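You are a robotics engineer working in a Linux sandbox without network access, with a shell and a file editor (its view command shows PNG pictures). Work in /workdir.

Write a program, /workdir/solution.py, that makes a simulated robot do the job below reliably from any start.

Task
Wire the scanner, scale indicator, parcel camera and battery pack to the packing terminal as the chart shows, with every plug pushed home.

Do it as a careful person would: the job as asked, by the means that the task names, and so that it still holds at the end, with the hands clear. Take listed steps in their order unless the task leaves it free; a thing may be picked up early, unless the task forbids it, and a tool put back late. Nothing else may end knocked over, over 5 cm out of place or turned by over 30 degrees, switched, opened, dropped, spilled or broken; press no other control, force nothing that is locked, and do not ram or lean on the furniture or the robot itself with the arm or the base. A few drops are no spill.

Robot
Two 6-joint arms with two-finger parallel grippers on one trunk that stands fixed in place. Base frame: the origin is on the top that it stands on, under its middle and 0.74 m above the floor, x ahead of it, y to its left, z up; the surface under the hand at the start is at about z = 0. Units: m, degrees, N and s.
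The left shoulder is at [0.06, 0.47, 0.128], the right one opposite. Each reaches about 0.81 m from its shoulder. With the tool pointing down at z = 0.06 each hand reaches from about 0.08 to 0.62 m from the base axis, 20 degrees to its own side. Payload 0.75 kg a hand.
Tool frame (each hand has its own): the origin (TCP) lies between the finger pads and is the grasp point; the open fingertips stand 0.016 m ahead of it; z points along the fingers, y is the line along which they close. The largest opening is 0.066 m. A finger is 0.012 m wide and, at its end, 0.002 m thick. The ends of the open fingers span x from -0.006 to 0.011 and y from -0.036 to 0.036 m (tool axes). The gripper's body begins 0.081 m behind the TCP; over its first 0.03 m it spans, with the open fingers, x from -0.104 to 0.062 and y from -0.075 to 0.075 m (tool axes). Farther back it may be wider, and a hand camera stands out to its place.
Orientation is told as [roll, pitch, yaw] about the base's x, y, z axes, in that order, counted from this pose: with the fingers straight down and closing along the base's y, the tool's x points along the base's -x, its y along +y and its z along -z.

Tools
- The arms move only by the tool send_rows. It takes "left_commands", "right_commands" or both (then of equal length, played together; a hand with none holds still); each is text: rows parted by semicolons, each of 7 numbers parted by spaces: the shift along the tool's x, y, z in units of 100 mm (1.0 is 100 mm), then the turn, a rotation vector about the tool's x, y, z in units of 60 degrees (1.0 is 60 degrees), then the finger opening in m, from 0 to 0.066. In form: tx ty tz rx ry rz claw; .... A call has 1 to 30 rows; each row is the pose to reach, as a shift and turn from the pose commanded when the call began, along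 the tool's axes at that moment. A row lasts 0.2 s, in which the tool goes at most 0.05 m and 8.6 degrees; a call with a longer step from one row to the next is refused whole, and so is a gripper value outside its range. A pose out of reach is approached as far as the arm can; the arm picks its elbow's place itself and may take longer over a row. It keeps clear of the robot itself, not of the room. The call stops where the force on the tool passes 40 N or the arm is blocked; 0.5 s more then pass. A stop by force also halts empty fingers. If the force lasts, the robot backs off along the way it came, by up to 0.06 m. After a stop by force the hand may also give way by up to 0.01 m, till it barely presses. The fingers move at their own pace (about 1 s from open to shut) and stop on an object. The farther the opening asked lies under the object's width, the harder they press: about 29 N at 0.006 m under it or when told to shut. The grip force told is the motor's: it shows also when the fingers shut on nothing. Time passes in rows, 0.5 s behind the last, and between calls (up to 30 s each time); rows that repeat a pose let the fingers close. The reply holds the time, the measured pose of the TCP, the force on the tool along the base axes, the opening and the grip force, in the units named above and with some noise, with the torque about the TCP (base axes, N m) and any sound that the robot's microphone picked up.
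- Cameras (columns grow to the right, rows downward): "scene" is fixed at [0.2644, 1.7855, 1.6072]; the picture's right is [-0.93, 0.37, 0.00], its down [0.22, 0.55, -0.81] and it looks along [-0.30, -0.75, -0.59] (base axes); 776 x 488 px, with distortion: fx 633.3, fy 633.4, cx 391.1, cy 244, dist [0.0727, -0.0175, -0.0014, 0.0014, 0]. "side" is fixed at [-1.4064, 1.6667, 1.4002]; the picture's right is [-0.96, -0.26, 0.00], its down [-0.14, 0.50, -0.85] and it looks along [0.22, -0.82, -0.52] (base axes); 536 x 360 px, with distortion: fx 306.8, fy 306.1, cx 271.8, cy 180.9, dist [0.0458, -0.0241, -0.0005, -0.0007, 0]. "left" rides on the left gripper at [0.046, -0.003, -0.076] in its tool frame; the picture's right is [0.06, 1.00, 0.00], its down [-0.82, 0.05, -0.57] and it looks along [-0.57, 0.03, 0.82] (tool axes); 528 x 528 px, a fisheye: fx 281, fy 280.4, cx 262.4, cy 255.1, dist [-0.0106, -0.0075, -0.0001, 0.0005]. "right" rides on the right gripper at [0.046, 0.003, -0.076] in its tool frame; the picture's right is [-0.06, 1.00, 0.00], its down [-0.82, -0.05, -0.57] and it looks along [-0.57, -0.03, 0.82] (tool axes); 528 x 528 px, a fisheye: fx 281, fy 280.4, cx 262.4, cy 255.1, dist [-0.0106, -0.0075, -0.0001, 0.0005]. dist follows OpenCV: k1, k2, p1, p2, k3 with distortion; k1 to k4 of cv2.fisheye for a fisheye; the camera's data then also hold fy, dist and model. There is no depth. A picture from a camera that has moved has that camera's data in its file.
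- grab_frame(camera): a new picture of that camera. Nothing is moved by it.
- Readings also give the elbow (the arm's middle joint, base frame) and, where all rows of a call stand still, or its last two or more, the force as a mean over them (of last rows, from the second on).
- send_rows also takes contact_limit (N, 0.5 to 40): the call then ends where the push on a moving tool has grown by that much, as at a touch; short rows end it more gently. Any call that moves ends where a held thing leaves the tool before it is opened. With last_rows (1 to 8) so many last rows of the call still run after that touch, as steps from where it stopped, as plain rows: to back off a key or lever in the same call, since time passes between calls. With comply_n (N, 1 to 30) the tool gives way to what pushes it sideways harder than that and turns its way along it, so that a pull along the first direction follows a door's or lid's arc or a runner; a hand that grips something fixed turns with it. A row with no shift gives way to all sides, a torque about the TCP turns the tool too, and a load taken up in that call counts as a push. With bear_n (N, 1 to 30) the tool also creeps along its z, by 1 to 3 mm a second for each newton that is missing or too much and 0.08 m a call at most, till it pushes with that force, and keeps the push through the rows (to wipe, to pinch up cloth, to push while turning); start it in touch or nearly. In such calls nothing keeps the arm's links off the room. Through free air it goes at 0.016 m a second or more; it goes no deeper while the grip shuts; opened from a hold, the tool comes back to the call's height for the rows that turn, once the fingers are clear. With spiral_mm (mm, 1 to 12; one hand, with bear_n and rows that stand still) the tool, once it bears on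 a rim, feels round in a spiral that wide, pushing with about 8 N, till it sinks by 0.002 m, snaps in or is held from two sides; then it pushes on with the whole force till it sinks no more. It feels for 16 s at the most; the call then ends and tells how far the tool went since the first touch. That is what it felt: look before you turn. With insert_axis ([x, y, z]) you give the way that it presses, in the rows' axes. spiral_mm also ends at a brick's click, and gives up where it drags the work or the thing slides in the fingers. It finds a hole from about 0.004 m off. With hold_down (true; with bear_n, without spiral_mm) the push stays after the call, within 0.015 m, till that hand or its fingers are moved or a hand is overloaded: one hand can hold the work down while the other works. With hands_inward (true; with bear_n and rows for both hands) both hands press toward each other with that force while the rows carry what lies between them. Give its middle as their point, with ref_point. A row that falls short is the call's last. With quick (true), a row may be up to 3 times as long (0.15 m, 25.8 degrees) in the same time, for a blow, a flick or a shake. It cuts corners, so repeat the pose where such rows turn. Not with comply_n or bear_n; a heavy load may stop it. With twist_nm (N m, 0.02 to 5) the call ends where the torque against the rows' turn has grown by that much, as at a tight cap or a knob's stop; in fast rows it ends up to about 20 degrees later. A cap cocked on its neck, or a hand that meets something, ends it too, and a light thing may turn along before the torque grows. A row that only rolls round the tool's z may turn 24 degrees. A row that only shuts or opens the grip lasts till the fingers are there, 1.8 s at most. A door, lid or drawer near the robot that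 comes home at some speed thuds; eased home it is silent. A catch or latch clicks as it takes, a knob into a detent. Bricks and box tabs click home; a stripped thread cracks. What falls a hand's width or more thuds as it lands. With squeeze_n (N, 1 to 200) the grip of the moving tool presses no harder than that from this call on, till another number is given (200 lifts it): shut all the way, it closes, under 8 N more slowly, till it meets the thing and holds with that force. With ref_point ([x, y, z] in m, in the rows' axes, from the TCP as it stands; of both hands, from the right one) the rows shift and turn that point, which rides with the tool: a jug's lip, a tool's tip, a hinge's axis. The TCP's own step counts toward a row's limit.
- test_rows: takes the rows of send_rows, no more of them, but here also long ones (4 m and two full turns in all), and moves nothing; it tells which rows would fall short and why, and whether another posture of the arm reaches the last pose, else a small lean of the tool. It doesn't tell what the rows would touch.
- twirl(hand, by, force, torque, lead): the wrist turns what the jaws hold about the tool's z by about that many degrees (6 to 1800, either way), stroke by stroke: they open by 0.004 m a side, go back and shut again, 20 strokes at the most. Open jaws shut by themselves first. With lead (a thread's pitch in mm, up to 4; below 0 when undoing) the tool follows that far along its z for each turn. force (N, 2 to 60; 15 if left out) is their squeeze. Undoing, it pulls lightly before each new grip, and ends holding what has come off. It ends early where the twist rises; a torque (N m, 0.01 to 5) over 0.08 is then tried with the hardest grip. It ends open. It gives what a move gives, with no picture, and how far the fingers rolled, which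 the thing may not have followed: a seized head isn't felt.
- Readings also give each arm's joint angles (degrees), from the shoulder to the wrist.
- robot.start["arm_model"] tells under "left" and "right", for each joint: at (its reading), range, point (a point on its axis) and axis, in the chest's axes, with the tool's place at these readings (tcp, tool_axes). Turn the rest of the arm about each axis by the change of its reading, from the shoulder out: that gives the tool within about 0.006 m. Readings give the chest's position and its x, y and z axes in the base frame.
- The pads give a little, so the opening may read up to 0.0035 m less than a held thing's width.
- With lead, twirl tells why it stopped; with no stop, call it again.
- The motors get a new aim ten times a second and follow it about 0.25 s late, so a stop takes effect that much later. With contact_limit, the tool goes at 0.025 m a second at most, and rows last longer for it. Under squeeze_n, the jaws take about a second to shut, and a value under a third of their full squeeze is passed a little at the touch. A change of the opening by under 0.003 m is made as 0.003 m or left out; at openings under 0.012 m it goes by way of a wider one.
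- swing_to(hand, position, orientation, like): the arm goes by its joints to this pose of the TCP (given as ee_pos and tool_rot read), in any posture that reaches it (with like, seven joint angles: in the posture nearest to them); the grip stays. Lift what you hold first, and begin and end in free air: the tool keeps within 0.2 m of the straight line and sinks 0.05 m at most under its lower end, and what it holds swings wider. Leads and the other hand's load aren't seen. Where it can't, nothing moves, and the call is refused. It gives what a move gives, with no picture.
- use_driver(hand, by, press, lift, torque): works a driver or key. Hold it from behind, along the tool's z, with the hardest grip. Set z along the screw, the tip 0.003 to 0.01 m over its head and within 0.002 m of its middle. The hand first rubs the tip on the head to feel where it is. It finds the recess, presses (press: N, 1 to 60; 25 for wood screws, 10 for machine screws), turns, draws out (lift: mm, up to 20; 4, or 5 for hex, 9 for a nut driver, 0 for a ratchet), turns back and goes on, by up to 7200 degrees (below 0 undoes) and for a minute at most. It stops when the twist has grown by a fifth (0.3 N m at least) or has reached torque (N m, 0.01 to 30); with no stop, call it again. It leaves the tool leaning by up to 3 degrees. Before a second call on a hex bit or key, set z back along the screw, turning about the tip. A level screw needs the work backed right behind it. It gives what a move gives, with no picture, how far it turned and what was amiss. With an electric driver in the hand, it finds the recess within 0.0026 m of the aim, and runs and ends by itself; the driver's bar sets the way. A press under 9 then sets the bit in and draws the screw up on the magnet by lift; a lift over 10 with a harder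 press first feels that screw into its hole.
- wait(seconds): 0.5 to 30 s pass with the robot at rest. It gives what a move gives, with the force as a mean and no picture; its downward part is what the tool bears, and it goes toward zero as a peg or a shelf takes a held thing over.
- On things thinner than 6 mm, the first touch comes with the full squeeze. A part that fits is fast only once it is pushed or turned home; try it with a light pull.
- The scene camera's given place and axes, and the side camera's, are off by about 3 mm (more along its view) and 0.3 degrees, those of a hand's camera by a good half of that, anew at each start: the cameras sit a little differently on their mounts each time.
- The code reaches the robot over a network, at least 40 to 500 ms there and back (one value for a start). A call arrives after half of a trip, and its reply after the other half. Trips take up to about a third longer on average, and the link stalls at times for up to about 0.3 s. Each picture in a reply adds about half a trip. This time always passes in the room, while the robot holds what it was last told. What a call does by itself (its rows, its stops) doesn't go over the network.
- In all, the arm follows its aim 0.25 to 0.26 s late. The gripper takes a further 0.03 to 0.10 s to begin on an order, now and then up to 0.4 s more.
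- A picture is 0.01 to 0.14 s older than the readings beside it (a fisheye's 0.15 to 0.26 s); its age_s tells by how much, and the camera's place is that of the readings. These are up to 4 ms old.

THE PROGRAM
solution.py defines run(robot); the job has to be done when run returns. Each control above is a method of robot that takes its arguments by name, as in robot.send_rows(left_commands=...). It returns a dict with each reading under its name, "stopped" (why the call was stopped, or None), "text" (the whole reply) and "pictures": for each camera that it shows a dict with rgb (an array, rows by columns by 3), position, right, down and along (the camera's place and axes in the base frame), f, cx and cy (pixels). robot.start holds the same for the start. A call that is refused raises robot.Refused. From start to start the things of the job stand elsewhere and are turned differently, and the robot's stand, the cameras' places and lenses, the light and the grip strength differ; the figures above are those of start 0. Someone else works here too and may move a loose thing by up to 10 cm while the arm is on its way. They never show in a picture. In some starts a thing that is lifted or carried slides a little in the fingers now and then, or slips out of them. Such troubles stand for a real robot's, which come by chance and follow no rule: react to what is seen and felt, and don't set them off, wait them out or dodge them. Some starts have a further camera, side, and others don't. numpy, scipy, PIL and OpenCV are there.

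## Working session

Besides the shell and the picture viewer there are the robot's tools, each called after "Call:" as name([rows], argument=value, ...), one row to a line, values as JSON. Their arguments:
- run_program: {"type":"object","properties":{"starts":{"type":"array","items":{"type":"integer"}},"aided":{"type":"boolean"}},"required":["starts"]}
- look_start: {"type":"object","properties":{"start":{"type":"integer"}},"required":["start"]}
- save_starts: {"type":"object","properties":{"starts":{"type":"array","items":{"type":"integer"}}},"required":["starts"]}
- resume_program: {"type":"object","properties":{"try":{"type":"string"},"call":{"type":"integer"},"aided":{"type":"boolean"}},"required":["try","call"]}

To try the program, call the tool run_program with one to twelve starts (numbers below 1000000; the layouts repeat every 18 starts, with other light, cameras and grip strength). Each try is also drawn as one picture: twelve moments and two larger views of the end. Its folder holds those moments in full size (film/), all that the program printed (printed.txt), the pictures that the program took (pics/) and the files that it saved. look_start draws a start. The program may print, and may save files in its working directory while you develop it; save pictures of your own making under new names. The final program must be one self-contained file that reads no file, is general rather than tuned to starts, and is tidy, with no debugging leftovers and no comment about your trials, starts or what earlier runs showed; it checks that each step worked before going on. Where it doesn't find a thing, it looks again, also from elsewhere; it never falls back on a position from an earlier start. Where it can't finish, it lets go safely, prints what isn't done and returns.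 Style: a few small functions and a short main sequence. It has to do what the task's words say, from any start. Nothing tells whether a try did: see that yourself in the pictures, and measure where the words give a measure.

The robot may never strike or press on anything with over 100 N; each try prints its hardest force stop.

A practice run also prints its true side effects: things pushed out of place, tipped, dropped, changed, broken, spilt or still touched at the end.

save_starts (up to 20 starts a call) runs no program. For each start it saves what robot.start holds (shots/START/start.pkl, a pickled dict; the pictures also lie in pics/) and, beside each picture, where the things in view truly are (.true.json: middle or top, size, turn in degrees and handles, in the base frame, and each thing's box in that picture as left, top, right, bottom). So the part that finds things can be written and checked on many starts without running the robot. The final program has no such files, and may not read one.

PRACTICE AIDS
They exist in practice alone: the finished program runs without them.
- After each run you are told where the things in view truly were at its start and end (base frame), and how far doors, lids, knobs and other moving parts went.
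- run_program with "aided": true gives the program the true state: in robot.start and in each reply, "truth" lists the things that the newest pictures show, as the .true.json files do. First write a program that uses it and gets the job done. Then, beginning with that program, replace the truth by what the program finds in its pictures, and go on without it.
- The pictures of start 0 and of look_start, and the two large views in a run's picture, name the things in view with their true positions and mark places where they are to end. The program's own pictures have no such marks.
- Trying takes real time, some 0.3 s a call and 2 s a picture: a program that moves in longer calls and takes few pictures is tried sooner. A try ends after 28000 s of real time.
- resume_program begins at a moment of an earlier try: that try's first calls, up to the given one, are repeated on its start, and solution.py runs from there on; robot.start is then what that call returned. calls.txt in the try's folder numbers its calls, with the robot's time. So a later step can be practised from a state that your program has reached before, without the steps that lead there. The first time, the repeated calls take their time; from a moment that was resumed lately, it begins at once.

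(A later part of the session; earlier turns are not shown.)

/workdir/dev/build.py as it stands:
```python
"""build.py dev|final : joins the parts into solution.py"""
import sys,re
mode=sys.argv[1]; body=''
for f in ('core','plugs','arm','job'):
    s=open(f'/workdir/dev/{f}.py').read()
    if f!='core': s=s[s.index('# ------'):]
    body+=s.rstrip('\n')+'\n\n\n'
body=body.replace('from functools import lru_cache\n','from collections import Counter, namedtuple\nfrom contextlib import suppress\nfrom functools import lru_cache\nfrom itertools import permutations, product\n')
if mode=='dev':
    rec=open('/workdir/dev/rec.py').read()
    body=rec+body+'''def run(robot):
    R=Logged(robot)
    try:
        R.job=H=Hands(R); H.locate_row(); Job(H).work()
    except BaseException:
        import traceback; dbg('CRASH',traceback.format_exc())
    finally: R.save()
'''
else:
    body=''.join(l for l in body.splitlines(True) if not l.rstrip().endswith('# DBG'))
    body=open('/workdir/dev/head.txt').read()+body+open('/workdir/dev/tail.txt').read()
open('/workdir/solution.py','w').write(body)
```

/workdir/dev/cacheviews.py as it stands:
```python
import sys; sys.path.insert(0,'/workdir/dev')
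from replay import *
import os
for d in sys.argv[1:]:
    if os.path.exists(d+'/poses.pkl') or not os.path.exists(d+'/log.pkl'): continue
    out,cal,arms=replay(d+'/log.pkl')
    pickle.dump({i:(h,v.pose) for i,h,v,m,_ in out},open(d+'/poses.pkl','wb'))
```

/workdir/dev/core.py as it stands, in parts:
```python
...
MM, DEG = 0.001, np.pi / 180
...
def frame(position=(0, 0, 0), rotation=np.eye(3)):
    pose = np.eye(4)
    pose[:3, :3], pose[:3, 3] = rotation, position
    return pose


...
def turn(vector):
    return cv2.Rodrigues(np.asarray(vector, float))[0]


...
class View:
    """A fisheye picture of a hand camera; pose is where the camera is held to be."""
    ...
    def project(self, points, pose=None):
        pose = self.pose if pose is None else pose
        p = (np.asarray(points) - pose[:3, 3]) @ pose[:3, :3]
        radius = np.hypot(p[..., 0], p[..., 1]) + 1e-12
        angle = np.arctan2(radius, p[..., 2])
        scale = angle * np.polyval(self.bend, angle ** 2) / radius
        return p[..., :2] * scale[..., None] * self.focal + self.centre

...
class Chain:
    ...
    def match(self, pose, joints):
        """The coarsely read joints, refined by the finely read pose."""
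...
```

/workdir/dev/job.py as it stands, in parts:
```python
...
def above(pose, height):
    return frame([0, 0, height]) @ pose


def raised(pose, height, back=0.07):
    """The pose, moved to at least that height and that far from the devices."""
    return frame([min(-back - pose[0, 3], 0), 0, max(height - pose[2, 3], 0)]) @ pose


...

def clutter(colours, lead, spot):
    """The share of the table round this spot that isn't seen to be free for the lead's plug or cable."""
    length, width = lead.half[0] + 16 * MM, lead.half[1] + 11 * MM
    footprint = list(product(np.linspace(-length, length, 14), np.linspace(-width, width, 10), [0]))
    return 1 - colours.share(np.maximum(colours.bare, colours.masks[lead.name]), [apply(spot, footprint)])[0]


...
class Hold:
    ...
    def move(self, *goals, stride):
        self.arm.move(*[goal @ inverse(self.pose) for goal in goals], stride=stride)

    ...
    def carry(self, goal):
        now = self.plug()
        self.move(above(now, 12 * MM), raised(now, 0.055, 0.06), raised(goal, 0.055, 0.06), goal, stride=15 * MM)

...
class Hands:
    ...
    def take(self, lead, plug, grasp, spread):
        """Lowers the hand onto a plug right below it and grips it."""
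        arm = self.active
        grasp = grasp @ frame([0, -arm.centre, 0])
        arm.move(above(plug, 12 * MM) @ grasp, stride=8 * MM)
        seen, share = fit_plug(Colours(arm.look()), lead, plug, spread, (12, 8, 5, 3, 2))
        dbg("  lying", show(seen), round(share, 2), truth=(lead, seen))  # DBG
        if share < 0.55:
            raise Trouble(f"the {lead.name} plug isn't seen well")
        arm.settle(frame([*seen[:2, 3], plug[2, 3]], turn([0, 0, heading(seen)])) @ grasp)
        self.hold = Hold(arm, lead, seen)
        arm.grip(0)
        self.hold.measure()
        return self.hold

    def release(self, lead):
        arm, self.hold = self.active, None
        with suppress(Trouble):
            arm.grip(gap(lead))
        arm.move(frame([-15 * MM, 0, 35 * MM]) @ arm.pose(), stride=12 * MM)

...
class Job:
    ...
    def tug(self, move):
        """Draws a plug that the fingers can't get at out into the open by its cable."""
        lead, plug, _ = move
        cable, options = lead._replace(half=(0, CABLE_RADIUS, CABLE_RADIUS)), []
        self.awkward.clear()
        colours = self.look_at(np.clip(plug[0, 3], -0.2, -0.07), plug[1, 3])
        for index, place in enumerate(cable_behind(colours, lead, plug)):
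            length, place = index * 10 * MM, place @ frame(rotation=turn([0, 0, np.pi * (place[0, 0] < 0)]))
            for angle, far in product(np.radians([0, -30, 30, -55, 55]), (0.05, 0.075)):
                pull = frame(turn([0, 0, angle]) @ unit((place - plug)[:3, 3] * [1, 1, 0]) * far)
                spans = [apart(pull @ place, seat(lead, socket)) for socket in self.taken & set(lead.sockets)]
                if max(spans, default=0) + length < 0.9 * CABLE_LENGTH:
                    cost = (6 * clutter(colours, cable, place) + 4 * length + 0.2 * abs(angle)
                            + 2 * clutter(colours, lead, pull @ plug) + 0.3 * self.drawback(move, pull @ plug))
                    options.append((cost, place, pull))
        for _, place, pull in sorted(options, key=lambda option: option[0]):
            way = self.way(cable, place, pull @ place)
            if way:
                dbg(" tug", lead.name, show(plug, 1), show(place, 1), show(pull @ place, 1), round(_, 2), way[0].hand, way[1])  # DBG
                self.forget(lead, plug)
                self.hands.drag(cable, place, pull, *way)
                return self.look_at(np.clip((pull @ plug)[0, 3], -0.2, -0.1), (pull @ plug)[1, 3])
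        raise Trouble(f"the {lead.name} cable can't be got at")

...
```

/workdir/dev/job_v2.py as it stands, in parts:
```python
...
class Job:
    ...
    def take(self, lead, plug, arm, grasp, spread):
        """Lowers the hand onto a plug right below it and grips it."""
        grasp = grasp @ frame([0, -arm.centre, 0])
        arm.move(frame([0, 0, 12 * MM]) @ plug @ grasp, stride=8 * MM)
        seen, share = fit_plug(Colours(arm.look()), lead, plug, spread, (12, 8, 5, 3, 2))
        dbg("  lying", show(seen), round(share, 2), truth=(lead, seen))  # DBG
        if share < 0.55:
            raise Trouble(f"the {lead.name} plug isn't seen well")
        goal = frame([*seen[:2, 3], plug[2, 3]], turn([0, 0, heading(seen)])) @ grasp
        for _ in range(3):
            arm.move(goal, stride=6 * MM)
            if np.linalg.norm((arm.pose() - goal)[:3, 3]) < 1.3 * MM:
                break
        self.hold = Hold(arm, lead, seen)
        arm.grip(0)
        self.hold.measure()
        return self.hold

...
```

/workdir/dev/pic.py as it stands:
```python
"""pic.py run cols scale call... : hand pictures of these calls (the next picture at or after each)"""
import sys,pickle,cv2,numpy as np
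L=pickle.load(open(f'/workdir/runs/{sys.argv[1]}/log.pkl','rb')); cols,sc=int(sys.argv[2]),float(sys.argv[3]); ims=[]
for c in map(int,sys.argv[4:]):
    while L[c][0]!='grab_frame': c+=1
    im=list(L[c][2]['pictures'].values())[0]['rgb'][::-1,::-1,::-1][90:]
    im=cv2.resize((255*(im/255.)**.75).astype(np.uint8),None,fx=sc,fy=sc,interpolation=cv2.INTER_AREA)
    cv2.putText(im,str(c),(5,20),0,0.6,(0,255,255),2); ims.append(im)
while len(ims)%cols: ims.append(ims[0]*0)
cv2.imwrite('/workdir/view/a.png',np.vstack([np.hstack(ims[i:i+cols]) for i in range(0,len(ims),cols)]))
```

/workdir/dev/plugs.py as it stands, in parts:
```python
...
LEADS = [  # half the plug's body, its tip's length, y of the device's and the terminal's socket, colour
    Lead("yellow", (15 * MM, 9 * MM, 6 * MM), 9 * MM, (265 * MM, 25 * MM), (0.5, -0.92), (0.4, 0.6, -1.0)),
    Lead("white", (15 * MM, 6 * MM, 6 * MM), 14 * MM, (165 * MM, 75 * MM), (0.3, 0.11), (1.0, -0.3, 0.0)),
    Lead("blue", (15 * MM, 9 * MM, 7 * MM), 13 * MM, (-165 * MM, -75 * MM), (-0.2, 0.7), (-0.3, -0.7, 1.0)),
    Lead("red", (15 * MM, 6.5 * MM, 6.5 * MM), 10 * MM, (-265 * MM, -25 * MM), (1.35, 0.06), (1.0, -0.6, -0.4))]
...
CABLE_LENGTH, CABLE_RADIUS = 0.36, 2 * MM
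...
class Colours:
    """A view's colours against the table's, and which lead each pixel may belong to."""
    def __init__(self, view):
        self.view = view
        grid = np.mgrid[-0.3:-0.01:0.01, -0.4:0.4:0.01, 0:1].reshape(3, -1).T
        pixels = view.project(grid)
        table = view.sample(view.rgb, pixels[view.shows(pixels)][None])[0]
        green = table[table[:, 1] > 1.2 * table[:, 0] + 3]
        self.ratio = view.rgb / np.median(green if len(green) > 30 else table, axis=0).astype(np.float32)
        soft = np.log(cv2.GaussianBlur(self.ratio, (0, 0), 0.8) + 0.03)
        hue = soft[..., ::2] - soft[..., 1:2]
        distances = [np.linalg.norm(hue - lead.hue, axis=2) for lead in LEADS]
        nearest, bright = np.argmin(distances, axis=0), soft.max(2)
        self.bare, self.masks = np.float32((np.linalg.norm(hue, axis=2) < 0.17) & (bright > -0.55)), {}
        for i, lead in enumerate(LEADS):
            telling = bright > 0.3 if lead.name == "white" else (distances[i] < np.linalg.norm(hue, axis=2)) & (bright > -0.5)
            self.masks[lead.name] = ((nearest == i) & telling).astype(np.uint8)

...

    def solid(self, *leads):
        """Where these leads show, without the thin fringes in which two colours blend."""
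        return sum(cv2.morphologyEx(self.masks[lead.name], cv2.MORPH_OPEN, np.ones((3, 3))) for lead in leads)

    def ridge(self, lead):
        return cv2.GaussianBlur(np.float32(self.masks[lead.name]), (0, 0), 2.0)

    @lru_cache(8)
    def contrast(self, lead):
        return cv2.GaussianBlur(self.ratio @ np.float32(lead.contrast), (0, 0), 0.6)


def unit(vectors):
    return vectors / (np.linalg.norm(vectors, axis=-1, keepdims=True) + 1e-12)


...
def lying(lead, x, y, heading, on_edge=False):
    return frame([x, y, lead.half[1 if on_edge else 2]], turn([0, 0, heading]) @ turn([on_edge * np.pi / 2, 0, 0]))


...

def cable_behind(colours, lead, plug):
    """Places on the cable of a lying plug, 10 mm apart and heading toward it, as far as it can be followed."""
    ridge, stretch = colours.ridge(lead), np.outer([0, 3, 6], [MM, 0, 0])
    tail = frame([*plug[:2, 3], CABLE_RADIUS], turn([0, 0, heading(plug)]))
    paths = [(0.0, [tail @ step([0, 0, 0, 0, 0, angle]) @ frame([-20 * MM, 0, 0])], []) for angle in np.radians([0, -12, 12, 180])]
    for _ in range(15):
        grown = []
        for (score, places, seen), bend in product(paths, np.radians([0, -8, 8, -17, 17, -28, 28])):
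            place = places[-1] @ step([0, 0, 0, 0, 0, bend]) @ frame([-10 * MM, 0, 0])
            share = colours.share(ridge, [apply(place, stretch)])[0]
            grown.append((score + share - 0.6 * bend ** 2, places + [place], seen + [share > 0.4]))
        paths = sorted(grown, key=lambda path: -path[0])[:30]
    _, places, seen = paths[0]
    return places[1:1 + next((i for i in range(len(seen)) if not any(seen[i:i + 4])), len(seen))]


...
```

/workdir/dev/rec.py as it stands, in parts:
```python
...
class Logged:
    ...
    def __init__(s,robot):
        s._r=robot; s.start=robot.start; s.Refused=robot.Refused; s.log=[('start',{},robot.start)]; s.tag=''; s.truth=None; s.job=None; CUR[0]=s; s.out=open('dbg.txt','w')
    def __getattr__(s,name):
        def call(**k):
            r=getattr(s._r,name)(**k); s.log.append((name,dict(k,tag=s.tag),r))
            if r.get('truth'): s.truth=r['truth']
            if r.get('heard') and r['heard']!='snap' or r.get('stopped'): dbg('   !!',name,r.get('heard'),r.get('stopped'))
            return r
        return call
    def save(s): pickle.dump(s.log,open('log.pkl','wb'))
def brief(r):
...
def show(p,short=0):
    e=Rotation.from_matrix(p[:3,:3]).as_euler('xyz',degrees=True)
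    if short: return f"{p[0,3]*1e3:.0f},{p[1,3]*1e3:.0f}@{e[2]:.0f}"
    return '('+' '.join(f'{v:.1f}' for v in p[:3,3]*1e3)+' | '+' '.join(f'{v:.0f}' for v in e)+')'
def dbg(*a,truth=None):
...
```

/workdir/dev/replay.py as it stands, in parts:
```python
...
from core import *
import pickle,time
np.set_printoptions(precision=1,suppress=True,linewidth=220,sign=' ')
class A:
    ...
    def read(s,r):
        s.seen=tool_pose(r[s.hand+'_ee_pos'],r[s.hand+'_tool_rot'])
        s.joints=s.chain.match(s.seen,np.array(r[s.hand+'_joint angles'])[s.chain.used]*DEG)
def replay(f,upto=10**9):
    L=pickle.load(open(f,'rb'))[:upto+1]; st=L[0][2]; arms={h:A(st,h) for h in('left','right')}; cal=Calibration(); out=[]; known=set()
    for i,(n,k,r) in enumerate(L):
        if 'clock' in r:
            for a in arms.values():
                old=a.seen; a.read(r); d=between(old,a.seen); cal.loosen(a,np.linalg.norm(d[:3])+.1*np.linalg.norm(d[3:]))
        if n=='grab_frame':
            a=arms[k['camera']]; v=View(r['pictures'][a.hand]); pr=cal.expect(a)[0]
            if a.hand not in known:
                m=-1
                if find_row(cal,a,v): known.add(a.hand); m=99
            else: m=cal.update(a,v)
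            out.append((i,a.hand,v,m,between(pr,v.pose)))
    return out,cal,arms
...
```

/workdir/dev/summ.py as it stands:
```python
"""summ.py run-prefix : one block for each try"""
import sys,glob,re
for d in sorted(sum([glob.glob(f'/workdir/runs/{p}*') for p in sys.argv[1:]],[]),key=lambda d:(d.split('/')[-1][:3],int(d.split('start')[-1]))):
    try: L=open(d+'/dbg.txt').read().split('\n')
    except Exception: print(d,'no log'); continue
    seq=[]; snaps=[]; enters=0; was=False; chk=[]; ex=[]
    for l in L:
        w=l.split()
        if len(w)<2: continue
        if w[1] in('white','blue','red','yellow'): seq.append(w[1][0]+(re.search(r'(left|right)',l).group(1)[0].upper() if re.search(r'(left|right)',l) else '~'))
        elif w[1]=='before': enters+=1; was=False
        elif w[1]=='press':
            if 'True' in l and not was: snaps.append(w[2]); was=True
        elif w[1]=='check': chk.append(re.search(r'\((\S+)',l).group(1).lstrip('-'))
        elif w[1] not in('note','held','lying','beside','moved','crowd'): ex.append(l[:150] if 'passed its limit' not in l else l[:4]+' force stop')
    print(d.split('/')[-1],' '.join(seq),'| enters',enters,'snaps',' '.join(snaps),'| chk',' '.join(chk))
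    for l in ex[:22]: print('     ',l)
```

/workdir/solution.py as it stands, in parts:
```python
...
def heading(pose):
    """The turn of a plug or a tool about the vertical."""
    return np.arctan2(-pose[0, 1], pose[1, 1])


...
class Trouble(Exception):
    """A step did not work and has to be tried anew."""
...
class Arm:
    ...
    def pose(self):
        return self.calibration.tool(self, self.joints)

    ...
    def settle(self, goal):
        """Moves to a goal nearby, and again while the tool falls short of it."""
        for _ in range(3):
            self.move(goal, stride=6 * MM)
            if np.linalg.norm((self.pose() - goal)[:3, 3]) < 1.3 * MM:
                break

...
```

View /workdir/view/a.png

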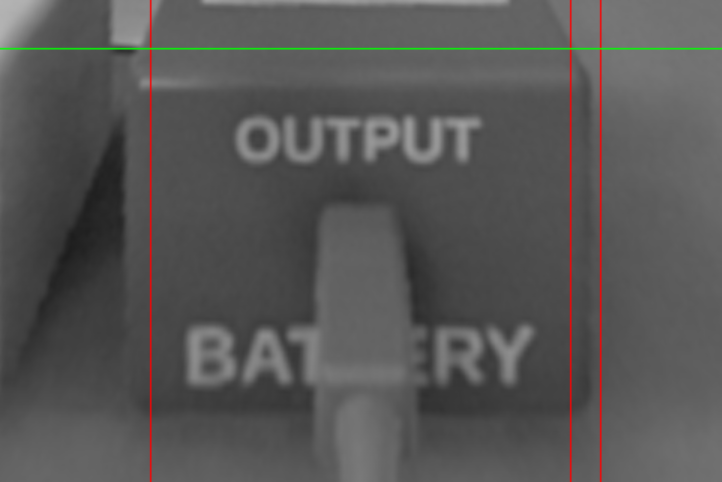

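```bash
cd /workdir; cp -r dev /tmp/dev_021; python - <<'E'
import re
def sub(f,a,b,n=1):
    s=open(f).read(); assert s.count(a)>=1,(f,a); assert n==0 or s.count(a)==n,(f,a,s.count(a)); open(f,'w').write(s.replace(a,b))
# per-picture cache instead of one that keeps old pictures alive
sub('dev/plugs.py','''    @lru_cache(8)
    def contrast(self, lead):
        return cv2.GaussianBlur(self.ratio @ np.float32(lead.contrast), (0, 0), 0.6)
''','''    def contrast(self, lead):
        if lead not in self.contrasts:
            self.contrasts[lead] = cv2.GaussianBlur(self.ratio @ np.float32(lead.contrast), (0, 0), 0.6)
        return self.contrasts[lead]
''')
sub('dev/plugs.py','''        self.view = view
        grid = np.mgrid[-0.3''','''        self.view, self.masks, self.contrasts = view, {}, {}
        grid = np.mgrid[-0.3''')
sub('dev/plugs.py','''self.bare, self.masks = np.float32((np.linalg.norm(hue, axis=2) < 0.17) & (bright > -0.55)), {}''','''self.bare = np.float32((np.linalg.norm(hue, axis=2) < 0.17) & (bright > -0.55))''')
sub('dev/plugs.py','def cable_behind(colours, lead, plug):','def cable_behind(colours, lead, plug, most=15):')
sub('dev/plugs.py','    for _ in range(15):\n        grown','    for _ in range(most):\n        grown')
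# streamed log
sub('dev/rec.py',"s.log=[('start',{},robot.start)];","s.log=[0]; s.file=open('log.stream','wb'); pickle.dump(('start',{},robot.start),s.file);")
sub('dev/rec.py',"s.log.append((name,dict(k,tag=s.tag),r))","s.log.append(0); pickle.dump((name,dict(k,tag=s.tag),r),s.file)")
sub('dev/rec.py',"def save(s): pickle.dump(s.log,open('log.pkl','wb'))","def save(s): s.file.close()")
open('dev/logs.py','w').write('''import pickle,os
def load(d):
    d=d[:-8] if d.endswith('/log.pkl') else d
    if os.path.exists(d+'/log.pkl'): return pickle.load(open(d+'/log.pkl','rb'))
    L=[]; f=open(d+'/log.stream','rb')
    while True:
        try: L.append(pickle.load(f))
        except Exception: return L
''')
sub('dev/pic.py',"L=pickle.load(open(f'/workdir/runs/{sys.argv[1]}/log.pkl','rb'))","from logs import load\nL=load(f'/workdir/runs/{sys.argv[1]}')")
sub('dev/replay.py',"L=pickle.load(open(f,'rb'))[:upto+1]","L=load(f)[:upto+1]")
sub('dev/replay.py',"import pickle,time","import pickle,time\nfrom logs import load")
sub('dev/cacheviews.py'," or not os.path.exists(d+'/log.pkl')","")
E
grep -h -B3 -A6 " tug " runs/02[01]*/dbg.txt | cut -c1-170; grep -l " tug " runs/*/dbg.txt
```

```text
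107   note {y: [-67,219@-20], w: [-112,43@-0, -112,129@-0], b: [-110,-99@-22, -79,-19@-21], r: [-81,-216@27, -4,-338@6]} 
107 red (-4.0 -338.0 6.5 | 0 0 6) -0.265 False (right, 30) 
109   note {y: [-67,219@-20], w: [-112,43@-0, -112,129@-0], b: [-110,-99@-22, -79,-19@-21], r: [-4,-338@7, -82,-216@28]} 
109  tug red -4,-338@6 -43,-344@6 -113,-316@6 0.7 right 22 
123   pinched -44,-343@6 (-43.5 -342.4 2.0 | 0 -22 6) 0.0022 [-5.2  1.  12.8] 
129   note {y: [-67,219@-20], w: [-112,43@-0, -112,129@-0], b: [-111,-99@-21, -79,-19@-21], r: [-69,-316@9, -82,-216@28]} 
131   note {y: [-67,219@-20], w: [-112,43@-0, -112,129@-0], b: [-110,-99@-22, -79,-19@-21], r: [-82,-216@23, -69,-316@9]} 
131 red (-69.4 -315.7 6.5 | 0 0 9) -0.265 False (right, 22) 
133   note {y: [-67,219@-20], w: [-112,43@-0, -112,129@-0], b: [-110,-99@-22, -79,-19@-21], r: [-70,-316@9, -83,-218@24]} 
133   crowd 0.0 [0.0, 0.0, 0.0, 0.0, 0.0] 
--
65   note {y: [-24,182@34], w: [-96,123@3, -92,38@3], b: [-76,-35@21, -45,-116@22], r: [-184,-171@-1, -183,-85@-1]} 
65 red (-183.7 -171.2 6.5 | 0 0 -1) -0.265 False (right, 22) 
67   note {y: [-24,182@34], w: [-96,123@3, -92,38@3], b: [-44,-116@21, -76,-35@21], r: [-184,-171@-1, -183,-85@-1]} 
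67  tug red -184,-171@-1 -224,-172@-1 -299,-173@-1 0.65 right 22 
76   pinched -224,-171@-1 (-224.3 -171.6 2.1 | 0 -22 -1) 0.0025 [-2.1 -1.7  9.5] 
82   note {y: [-24,182@34], w: [-96,123@3, -92,38@3], b: [-44,-115@21, -76,-35@21], r: [-251,-179@-11, -183,-85@-1]} 
84   note {y: [-24,182@34], w: [-96,123@3, -92,38@3], b: [-76,-35@21, -44,-115@21], r: [-251,-179@-11, -183,-85@-1]} 
84 red (-250.5 -178.9 6.5 | 0 0 -11) -0.265 False (right, 22) 
86   note {y: [-24,182@34], w: [-96,123@3, -92,38@3], b: [-76,-35@21, -44,-115@21], r: [-251,-179@-11, -183,-85@-2]} 
86   crowd 0.0 [0.0, 0.0, 0.0, 0.0, 0.0] 
--
93  rides blue [(0.035, blue)] 
93 blue (-114.9 -130.0 7.0 | 0 0 -7) -0.165 False (left, 22) 
95   note {y: [-57,190@6], w: [-87,53@7, -98,138@7], b: [-115,-130@-8, -91,-45@-16], r: [-32,-124@-7]} 
95  tug blue -115,-130@-7 -194,-117@-15 -252,-69@-15 0.48 left 22 
103   pinched -194,-118@-12 (-193.8 -117.7 2.4 | 0 -22 -12) 0.0024 [-0.1  0.4  8.7] 
109   note {y: [-57,190@6], w: [-87,53@7, -98,138@7], b: [-92,-44@-21, -173,-164@-49], r: [-75,-90@23]} 
111   note {y: [-57,190@6], w: [-87,53@8, -98,138@7], b: [-173,-164@-50, -92,-44@-21], r: [-75,-90@23]} 
113   note {y: [-57,190@6], w: [-87,53@8, -98,138@7], b: [-173,-164@-50, -92,-44@-21], r: [-74,-90@23]} 
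113  rides blue [(0.017, blue)] 
113 blue (-173.2 -163.7 7.0 | 0 0 -50) -0.165 False (left, 22) 
runs/019_start13/dbg.txt
runs/019_start15/dbg.txt
runs/019_start16/dbg.txt
runs/019_start9/dbg.txt
runs/021_start43/dbg.txt
runs/021_start50/dbg.txt
runs/021_start53/dbg.txt
```

```bash
cd /workdir; python dev/summ.py 021_start50 021_start53 021_start42 021_start47; grep -n -B6 "too near" runs/021_start5[03]/dbg.txt | cut -c1-190
```

```text
021_start42 yL rR wL rL bR bL yL wL yL r~ rL | enters 11 snaps 21 24 18 21 21 24 21 26 | chk 15.1 14.7 15.4 15.2 15.4 15.6 15.0 15.2
      132  aside -85,-217@0 0.0 
      210  aside -85,217@0 0.0 
      300  aside -85,-35@0 0.0 
      383 END 8 {} 
021_start47 yL rR wL rR bR bR wL yL rR | enters 12 snaps 18 15 18 18 21 18 21 21 | chk 14.7 14.7 15.1 14.9 15.1 15.4 15.2 14.9
      120  aside -85,-217@0 0.0 
      318  force stop
      343 END 8 {} 
021_start50 yL rR rR rR bR yL wL wL rL bR rR yL | enters 8 snaps 21 21 18 15 24 18 24 | chk 15.0 14.8 16.1 14.8 15.8 15.3 15.5 14.7
      26  unclear red (-183.0 -84.7 6.5 | 0 0 -1) 0.6376811594202898 
      60 TROUBLE a cable lies too near the red plug 
      67  tug red -184,-171@-1 -224,-172@-1 -299,-173@-1 0.65 right 22 
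      76   pinched -224,-171@-1 (-224.3 -171.6 2.1 | 0 -22 -1) 0.0025 [-2.1 -1.7  9.5] 
      144  aside -85,217@0 0.0 
      210  force stop
      218  rides red [(0.173, blue)] 
      223  aside -85,-217@0 0.0 
      230  draws back 
      293  force stop
      352 END 8 {-0.265: 1} 
021_start53 yL rR bR bL bL yL wL wL rL bL rL yL | enters 8 snaps 18 15 24 15 21 24 18 18 | chk 15.0 14.6 15.1 15.2 15.1 15.5 15.1 15.0
      84  rides blue [(0.036, blue)] 
      86 TROUBLE a cable lies too near the blue plug 
      93  rides blue [(0.035, blue)] 
      95  tug blue -115,-130@-7 -194,-117@-15 -252,-69@-15 0.48 left 22 
      103   pinched -194,-118@-12 (-193.8 -117.7 2.4 | 0 -22 -12) 0.0024 [-0.1  0.4  8.7] 
      113  rides blue [(0.017, blue)] 
      144  aside -85,217@0 0.01 
      219  aside -85,-217@0 0.0 
      339 END 8 {-0.165: 1} 
runs/021_start50/dbg.txt-24-49   press 24 8.8 [-35.7   6.2  -1. ] True 
runs/021_start50/dbg.txt-25-51   held (1.0 0.8 -0.5 | 0 -23 -0) 0.97 plug (-15.5 264.8 32.7 | -1 1 0) 0.0169 
runs/021_start50/dbg.txt-26-58   note {y: [-24,182@34], w: [-96,123@3, -92,38@3], b: [-76,-36@22, -45,-116@22], r: [-184,-171@-1, -183,-85@-1]} 
runs/021_start50/dbg.txt-27-58 red (-183.9 -170.6 6.5 | 0 0 -1) -0.265 False (right, 22) 
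runs/021_start50/dbg.txt-28-60   note {y: [-24,182@34], w: [-96,123@3, -92,38@3], b: [-76,-36@22, -45,-116@22], r: [-184,-170@-0, -183,-85@-1]} 
runs/021_start50/dbg.txt-29-60   crowd 0.0 [0.09, 0.11, 0.09, 0.16, 0.09] 
runs/021_start50/dbg.txt:30:60 TROUBLE a cable lies too near the red plug 
--
runs/021_start53/dbg.txt-39-82   note {y: [-57,190@6], w: [-86,52@7, -98,138@7], b: [-91,-44@-17, -115,-129@-8], r: [-32,-124@-7]} 
runs/021_start53/dbg.txt-40-84   note {y: [-57,190@6], w: [-87,52@8, -98,138@7], b: [-91,-45@-16, -115,-130@-8], r: [-32,-123@-7]} 
runs/021_start53/dbg.txt-41-84  rides blue [(0.036, blue)] 
runs/021_start53/dbg.txt-42-84 blue (-114.5 -129.5 7.0 | 0 0 -8) -0.165 False (right, 22) 
runs/021_start53/dbg.txt-43-86   note {y: [-57,190@6], w: [-87,52@8, -98,138@7], b: [-91,-45@-16, -115,-130@-8], r: [-32,-124@-7]} 
runs/021_start53/dbg.txt-44-86   crowd 0.0 [0.22, 0.22, 0.2, 0.19, 0.21] 
runs/021_start53/dbg.txt:45:86 TROUBLE a cable lies too near the blue plug 
```

```bash
cd /workdir; python dev/pic.py 021_start50 2 0.9 58 60; cp view/a.png /tmp/a1.png; python dev/pic.py 021_start53 2 0.9 84 86; python - <<'E'
import cv2,numpy as np
cv2.imwrite('/workdir/view/a.png',np.vstack([cv2.imread('/tmp/a1.png'),cv2.imread('/workdir/view/a.png')]))
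E
grep -n -E "before|press|held" runs/021_start47/dbg.txt | awk '{print}' | sed -n '/before/,$p' | grep -B1 -A4 before | cut -c1-120 | tail -75
```

```text
31:68   held (0.9 0.5 -1.3 | 0 -23 -0) 0.91 plug (-34.2 -265.1 32.4 | -0 -0 -0) 0.0119 
32:69   before (-27.2 -266.3 31.5 | -0 -0 -0) 
33:71   press 3 2.2 [-8.3 -5.7  0.3] False 
34:72   press 6 4.6 [-4.7 -0.2  2.7] False 
35:73   press 9 5.6 [-17.9  -7.3   1.5] False 
36:74   press 12 7.1 [-17.5  -3.8   1.2] False 
--
48:97   held (0.6 0.1 -1.5 | -0 -23 0) 0.97 plug (-39.3 165.0 31.2 | -0 0 0) 0.0108 
49:98   before (-32.4 164.8 30.9 | 0 0 0) 
50:100   press 3 2.9 [-5.2  2.1  1.2] False 
51:101   press 6 4.5 [-12.2   4.5  -1.2] False 
52:102   press 9 6.8 [-13.1   5.1  -0.3] False 
53:103   press 12 8.4 [-15.5   3.7   1.3] False 
--
77:150   held (0.9 0.0 -0.6 | 0 -22 -0) 0.94 plug (-37.3 -164.4 32.6 | -0 0 -0) 0.0167 
78:151   before (-29.6 -163.2 33.5 | 0 -0 -0) 
79:153   press 3 3.0 [-2.7  0.6  2. ] False 
80:154   press 6 4.7 [-13.6  -9.2  -0.3] False 
81:155   press 9 7.8 [-12.3  -5.    1.5] False 
82:156   press 12 8.7 [-15.3  -4.9   0.7] False 
--
94:177   held (-0.3 -0.1 -2.9 | -0 -22 -1) 0.96 plug (-37.2 -73.1 32.4 | -0 0 0) 0.017 
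95:178   before (-29.4 -74.5 33.4 | -0 0 0) 
96:180   press 3 0.5 [-13.7 -13.5  -0.5] False 
97:181   press 6 0.6 [-6.6  0.6  2.7] False 
98:182   press 9 0.6 [-12.5  -5.6   2.7] False 
99:184   held (-0.3 -0.1 -3.0 | -0 -22 -1) 0.94 plug (-27.8 -72.2 33.1 | 0 0 -0) 0.0167 
--
101:188   held (-0.3 -0.1 -3.0 | -0 -22 -1) 0.94 plug (-35.3 -74.3 32.8 | 0 -0 -0) 0.0167 
102:189   before (-31.6 -74.9 33.3 | 0 -0 -0) 
103:191   press 3 2.8 [-7.2 -4.8  0.9] False 
104:192   press 6 3.7 [-11.9  -8.9  -1.4] False 
105:193   press 9 7.1 [-16.6 -14.6  -1.7] False 
106:194   press 12 8.5 [-22.4 -16.7  -1.7] False 
--
118:218   held (-0.2 -0.1 -1.5 | -0 -22 0) 1.0 plug (-38.5 75.8 30.0 | 0 0 0) 0.0108 
119:219   before (-32.0 74.8 31.0 | 0 0 0) 
120:221   press 3 0.1 [-8.5  4.7  1.9] False 
121:222   press 6 0.3 [-11.7   4.5   3. ] False 
122:223   press 9 4.0 [-10.5   4.2  -1.6] False 
123:224   press 12 8.1 [-16.9   7.4  -0.6] False 
--
135:246   held (0.4 -0.2 0.7 | 0 -21 -0) 0.99 plug (-33.0 23.9 31.2 | -0 -0 0) 0.0167 
136:247   before (-25.4 24.2 32.3 | 0 0 0) 
137:249   press 3 0.7 [-4.8  1.6  4.7] False 
138:250   press 6 0.7 [-11.8   4.1   2.6] False 
139:251   press 9 2.7 [-10.7   2.6   2.2] False 
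140:252   press 12 3.8 [-20.4  10.1  -0.5] False 
--
152:276   held (1.0 -0.1 0.6 | 0 -35 -0) 0.89 plug (-34.0 -24.9 31.6 | 0 -1 0) 0.0119 
153:277   before (-26.9 -24.8 31.8 | -0 0 -0) 
154:279   press 3 1.3 [-1.7  5.   2.3] False 
155:280   press 6 1.6 [-2.6  9.   4.2] False 
156:281   press 9 1.7 [-5.3 10.1  5.7] False 
157:282   press 12 1.8 [-9.2  5.8  4.4] False 
--
160:288   held (1.3 -0.1 0.4 | 0 -35 -0) 0.89 plug (-32.8 -25.7 33.7 | 0 0 -0) 0.0119 
161:289   before (-29.3 -23.4 33.1 | 0 0 0) 
162:291   press 3 0.9 [ 3.5 13.1  3.8] False 
163:292   press 6 0.9 [-5.9  1.7 -1.6] False 
164:293   press 9 1.1 [-3.6 11.1  2.6] False 
165:295   held (1.1 -0.1 0.4 | 0 -35 -0) 0.85 plug (-23.9 -24.4 31.4 | -0 -0 0) 0.0119 
--
167:299   held (1.0 -0.1 0.5 | 0 -35 -0) 0.85 plug (-33.9 -26.3 30.1 | -0 -0 -0) 0.0119 
168:300   before (-29.5 -22.9 34.5 | 0 -0 -0) 
169:302   press 3 0.3 [-1.7  1.8  2.7] False 
170:303   press 6 0.8 [-6.7  0.   2. ] False 
171:304   press 9 1.3 [-15.8 -13.7  -0.4] False 
172:306   held (1.3 -0.0 0.4 | 0 -35 -0) 0.84 plug (-23.9 -23.8 32.6 | 0 0 -0) 0.0119 
173:308   held (1.3 -0.0 0.3 | 0 -35 -0) 0.84 plug (-32.5 -26.6 29.9 | -0 0 -0) 0.0119 
174:309   before (-29.4 -23.4 34.2 | 0 -0 0) 
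175:311   press 3 0.4 [-7.  -8.5  0.5] False 
176:312   press 6 1.0 [-14.5 -16.1  -0.3] False 
177:313   press 9 1.8 [-18.  -15.5  -0.5] False 
178:314   press 12 3.5 [-13.7  -5.4   2. ] False 
```

View /workdir/view/a.png

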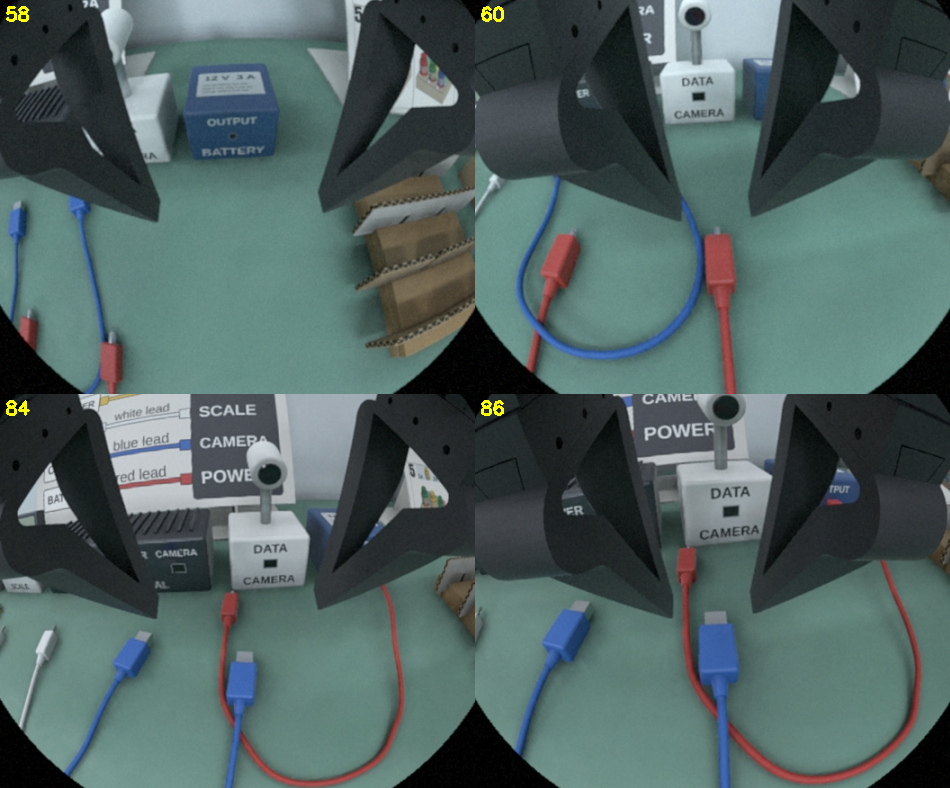

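```bash
cd /workdir; python - <<'E'
def sub(f,a,b,n=1):
    s=open(f).read(); assert s.count(a)==n,(f,a,s.count(a)); open(f,'w').write(s.replace(a,b))
sub('dev/job.py','''def clutter(colours, lead, spot):
    """The share of the table round this spot that isn't seen to be free for the lead's plug or cable."""
    length, width = lead.half[0] + 16 * MM, lead.half[1] + 11 * MM
''','''def clutter(colours, lead, spot, margin=11 * MM):
    """The share of the table round this spot that isn't seen to be free for the lead's plug or cable."""
    length, width = lead.half[0] + 5 * MM + margin, lead.half[1] + margin
''')
E
python dev/cacheviews.py runs/019_start{13,15,16,9}
cat > dev/ttug.py <<'E'
import sys; sys.path.insert(0,'/workdir/dev')
from job import *
import pickle,re
from logs import load
cases=[('021_start43',107,'red',(-4,-338,6)),('021_start43',109,'red',(-4,-338,6)),('021_start43',75,'red',(-4.7,-335.7,8))]
for r in ('021_start50','021_start53','019_start13','019_start15','019_start16','019_start9'):
    for l in open(f'runs/{r}/dbg.txt'):
        m=re.match(r'(\d+)  tug (\w+) (\S+),(\S+)@(\S+)',l)
        if m: cases.append((r,int(m[1]),m[2],tuple(map(float,m.groups()[2:]))))
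ims=[]
for r,i,name,p in cases[:12]:
    L=load('runs/'+r); P=pickle.load(open(f'runs/{r}/poses.pkl','rb')); lead=[x for x in LEADS if x.name==name][0]
    plug=lying(lead,p[0]*MM,p[1]*MM,p[2]*DEG); v=View(L[i][2]['pictures'][P[i][0]]); v.pose=P[i][1]; c=Colours(v)
    cable=lead._replace(half=(0,CABLE_RADIUS,CABLE_RADIUS)); O=[]
    im=(255*(v.rgb/255)**.75).astype(np.uint8)[...,::-1].copy()
    for index,place in enumerate(cable_behind(c,lead,plug,22)):
        cv2.circle(im,tuple(map(int,v.project(place[:3,3]))),2,(255,255,255),-1)
        length,place=index*10*MM,place@frame(rotation=turn([0,0,np.pi*(place[0,0]<0)]))
        for angle,far in product(np.radians([0,-30,30,-55,55,-80,80]),(0.05,0.075)):
            pull=frame(turn([0,0,angle])@unit((place-plug)[:3,3]*[1,1,0])*far)
            old=6*clutter(c,cable,place)+4*length+0.2*abs(angle)+2*clutter(c,lead,pull@plug)
            wide=[clutter(c,cable,above(q,25*MM),30*MM) for q in (place,frame(pull[:3,3]/2)@place)]
            O.append((old+9*(abs(angle)>1),old+3*sum(wide),place,pull,wide))
    for k,col in((0,(255,255,0)),(1,(0,255,255))):
        o=min(O,key=lambda o:o[k]); print(r,i,k,round(o[k],2),show(o[2],1),show(o[3]@o[2],1),np.round(o[4],2).tolist())
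        a,b=[tuple(map(int,v.project(q[:3,3]))) for q in(o[2],o[3]@o[2])]; cv2.arrowedLine(im,a,b,col,3-k)
    im=im[::-1,::-1][90:].copy(); cv2.putText(im,r+f' {i}',(5,20),0,.6,(0,255,255),2); ims.append(cv2.resize(im,None,fx=.75,fy=.75,interpolation=cv2.INTER_AREA))
while len(ims)%4: ims.append(ims[0]*0)
cv2.imwrite('/workdir/view/a.png',np.vstack([np.hstack(ims[i:i+4]) for i in range(0,len(ims),4)]))
E
python dev/ttug.py
```

```text
Traceback (most recent call last):
  File "/workdir/dev/ttug.py", line 25, in <module>
    o=min(O,key=lambda o:o[k]); print(r,i,k,round(o[k],2),show(o[2],1),show(o[3]@o[2],1),np.round(o[4],2).tolist())
ValueError: min() iterable argument is empty
```

View /workdir/view/a.png

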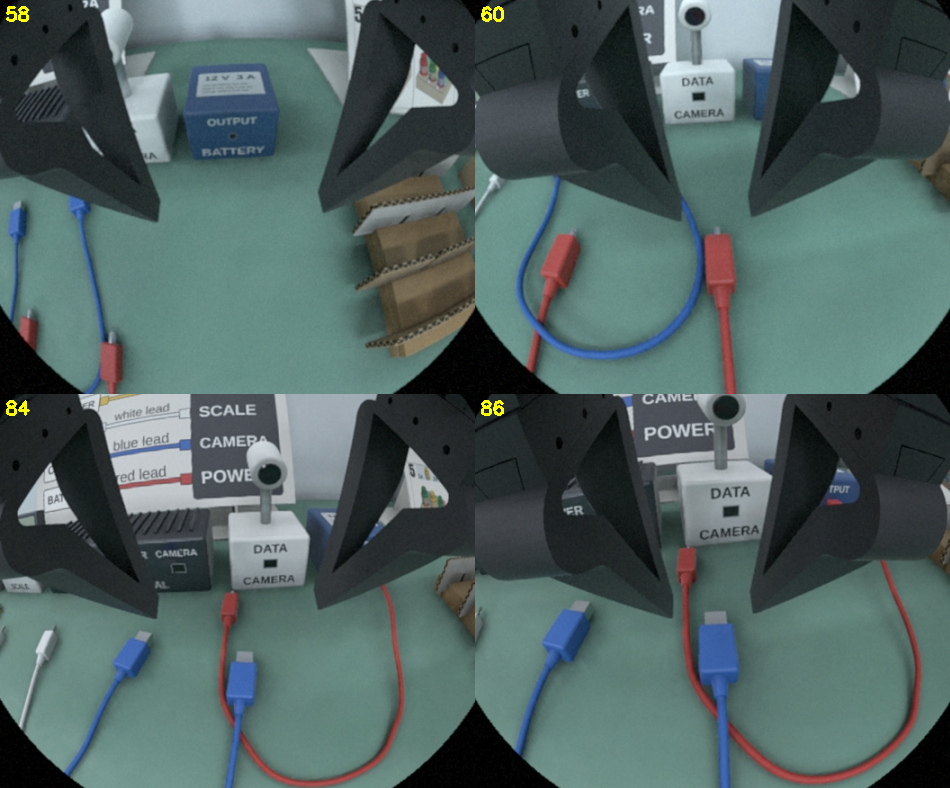

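```bash
cd /workdir; sed -i "s/cases=\[('021_start43',107,'red',(-4,-338,6)),\(.*\),('021_start43',75,.*/cases=[\1]/" dev/ttug.py; python dev/ttug.py
```

```text
021_start43 109 0 0.56 -44,-344@6 -113,-315@6 [0.28999999165534973, 0.18000000715255737]
021_start43 109 1 1.64 -44,-344@6 -95,-289@6 [0.28999999165534973, 0.03999999910593033]
021_start50 67 0 0.53 -224,-172@-1 -299,-173@-1 [0.09000000357627869, 0.14000000059604645]
021_start50 67 1 0.87 -224,-172@-1 -267,-197@-1 [0.09000000357627869, 0.019999999552965164]
021_start53 95 0 0.49 -194,-118@-7 -252,-70@-7 [0.23999999463558197, 0.550000011920929]
021_start53 95 1 1.37 -184,-119@-15 -185,-44@-15 [0.10999999940395355, 0.03999999910593033]
019_start13 101 0 0.06 -144,-182@26 -188,-205@26 [0.019999999552965164, 0.05000000074505806]
019_start13 101 1 0.23 -144,-182@26 -194,-180@26 [0.019999999552965164, 0.029999999329447746]
019_start15 74 0 0.37 -159,-163@-2 -223,-124@-2 [0.1899999976158142, 0.6700000166893005]
019_start15 74 1 0.44 -119,-164@-1 -162,-139@-1 [0.009999999776482582, 0.0]
019_start15 230 0 0.34 -109,-103@30 -132,-147@30 [0.14000000059604645, 0.33000001311302185]
019_start15 230 1 1.19 -100,-98@38 -81,-144@38 [0.07999999821186066, 0.07000000029802322]
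019_start15 377 0 0.25 -38,-45@-45 -62,26@-45 [0.36000001430511475, 0.14000000059604645]
019_start15 377 1 0.8 -61,-26@-37 -85,18@-37 [0.05000000074505806, 0.05999999865889549]
019_start15 456 0 0.2 -41,-44@-44 -69,26@-44 [0.3100000023841858, 0.09000000357627869]
019_start15 456 1 0.7 -56,-31@-36 -92,35@-36 [0.09000000357627869, 0.029999999329447746]
019_start15 511 0 0.19 -43,-44@-43 -74,24@-43 [0.2800000011920929, 0.05999999865889549]
019_start15 511 1 0.61 -66,-26@-26 -94,16@-26 [0.009999999776482582, 0.03999999910593033]
019_start15 693 0 0.24 -48,-46@-43 -85,19@-43 [0.1599999964237213, 0.029999999329447746]
019_start15 693 1 0.67 -56,-39@-43 -82,3@-43 [0.07999999821186066, 0.029999999329447746]
019_start15 805 0 0.21 -47,-45@-35 -84,20@-35 [0.25, 0.029999999329447746]
019_start15 805 1 0.83 -71,-27@-35 -115,-49@-35 [0.019999999552965164, 0.07000000029802322]
019_start15 860 0 0.21 -48,-45@-42 -84,21@-42 [0.23000000417232513, 0.029999999329447746]
019_start15 860 1 0.75 -64,-32@-34 -92,9@-34 [0.05999999865889549, 0.03999999910593033]
```

View /workdir/view/a.png

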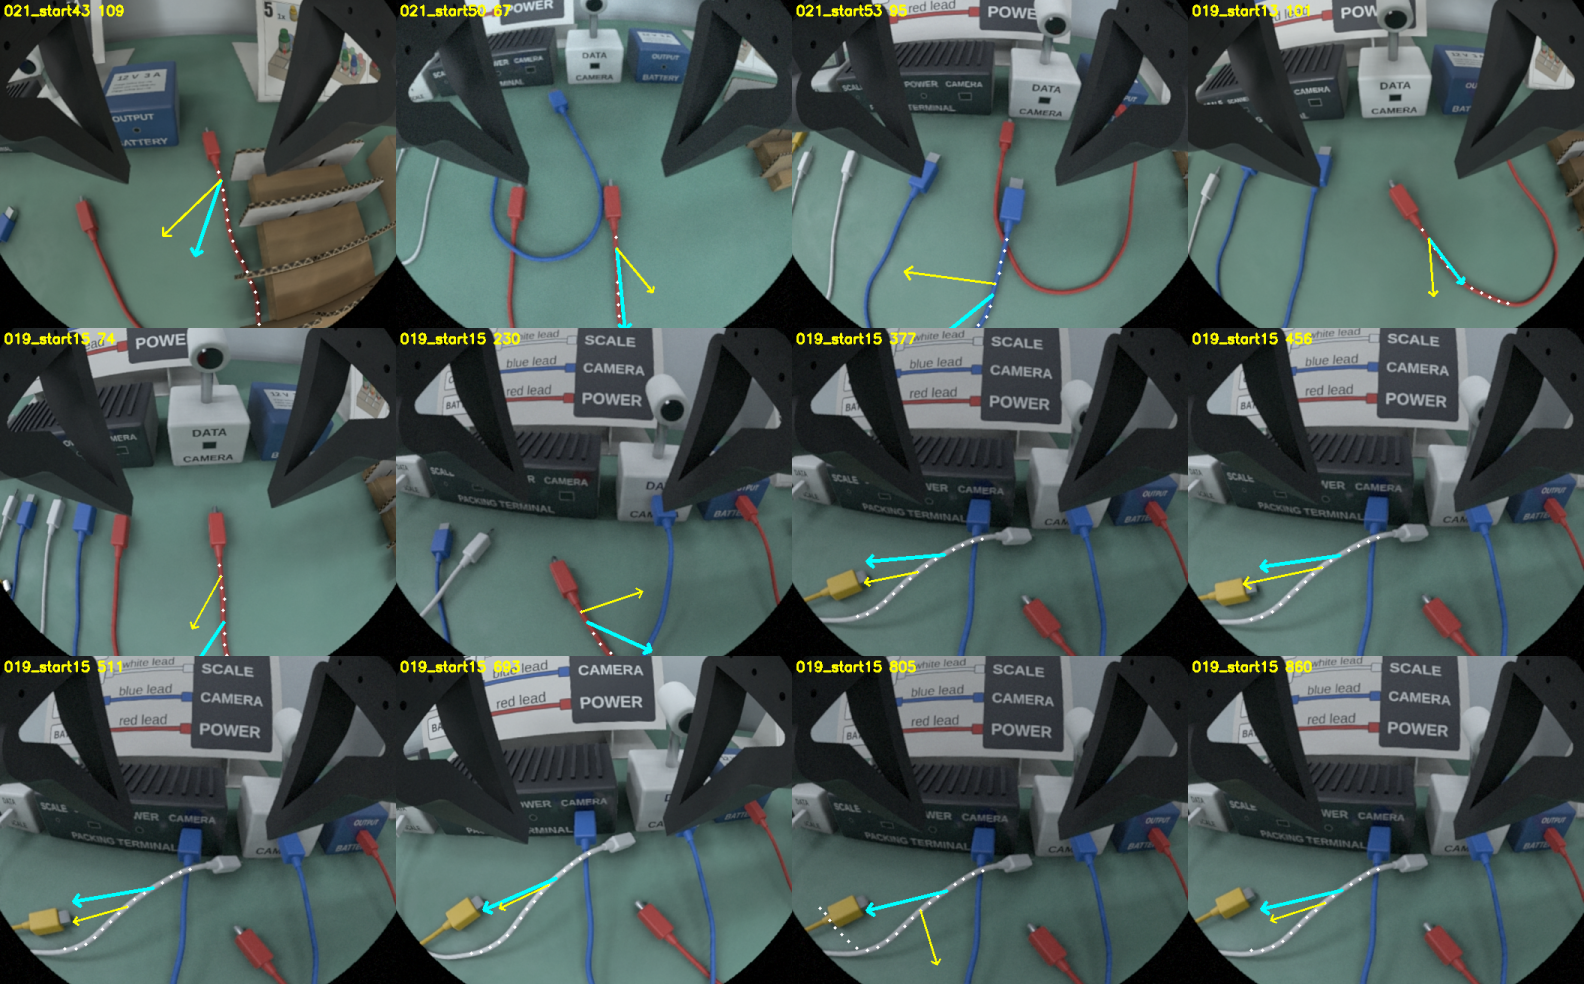

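```bash
cd /workdir; python - <<'E'
def sub(f,a,b,n=1):
    s=open(f).read(); assert s.count(a)==n,(f,a,s.count(a)); open(f,'w').write(s.replace(a,b))
sub('dev/plugs.py','def cable_behind(colours, lead, plug, most=15):','def cable_behind(colours, lead, plug):')
sub('dev/plugs.py','    for _ in range(most):\n        grown','    for _ in range(15):\n        grown')
sub('dev/job.py','''                    cost = (6 * clutter(colours, cable, place) + 4 * length + 0.2 * abs(angle)
''','''                    cramped = sum(clutter(colours, cable, above(frame(pull[:3, 3] * part) @ place, 25 * MM), 30 * MM) for part in (0, 0.5))
                    cost = (6 * clutter(colours, cable, place) + 3 * cramped + 4 * length + 0.2 * abs(angle)
''')
sub('dev/job.py','''        arm.settle(frame([*seen[:2, 3], plug[2, 3]], turn([0, 0, heading(seen)])) @ grasp)
        self.hold''','''        goal = frame([*seen[:2, 3], plug[2, 3]], turn([0, 0, heading(seen)])) @ grasp
        arm.settle(goal)
        dbg("  down", (arm.pose() - goal)[:3, 3] / MM, arm.force)  # DBG
        if (arm.pose() - goal)[2, 3] > 4 * MM:
            self.release(lead)
            raise Trouble(f"something keeps the hand from the {lead.name} plug")
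        self.hold''')
sub('dev/job.py','self.move(above(now, 12 * MM), raised(now','self.move(above(now, 30 * MM), raised(now')
sub('dev/summ.py',"'moved','crowd')","'moved','crowd','down')")
E
python dev/build.py dev; python -c "import ast;ast.parse(open('solution.py').read())"; rm -f runs/00*/log.pkl runs/01[0-7]*/log.pkl
```

```text
(no output)
```

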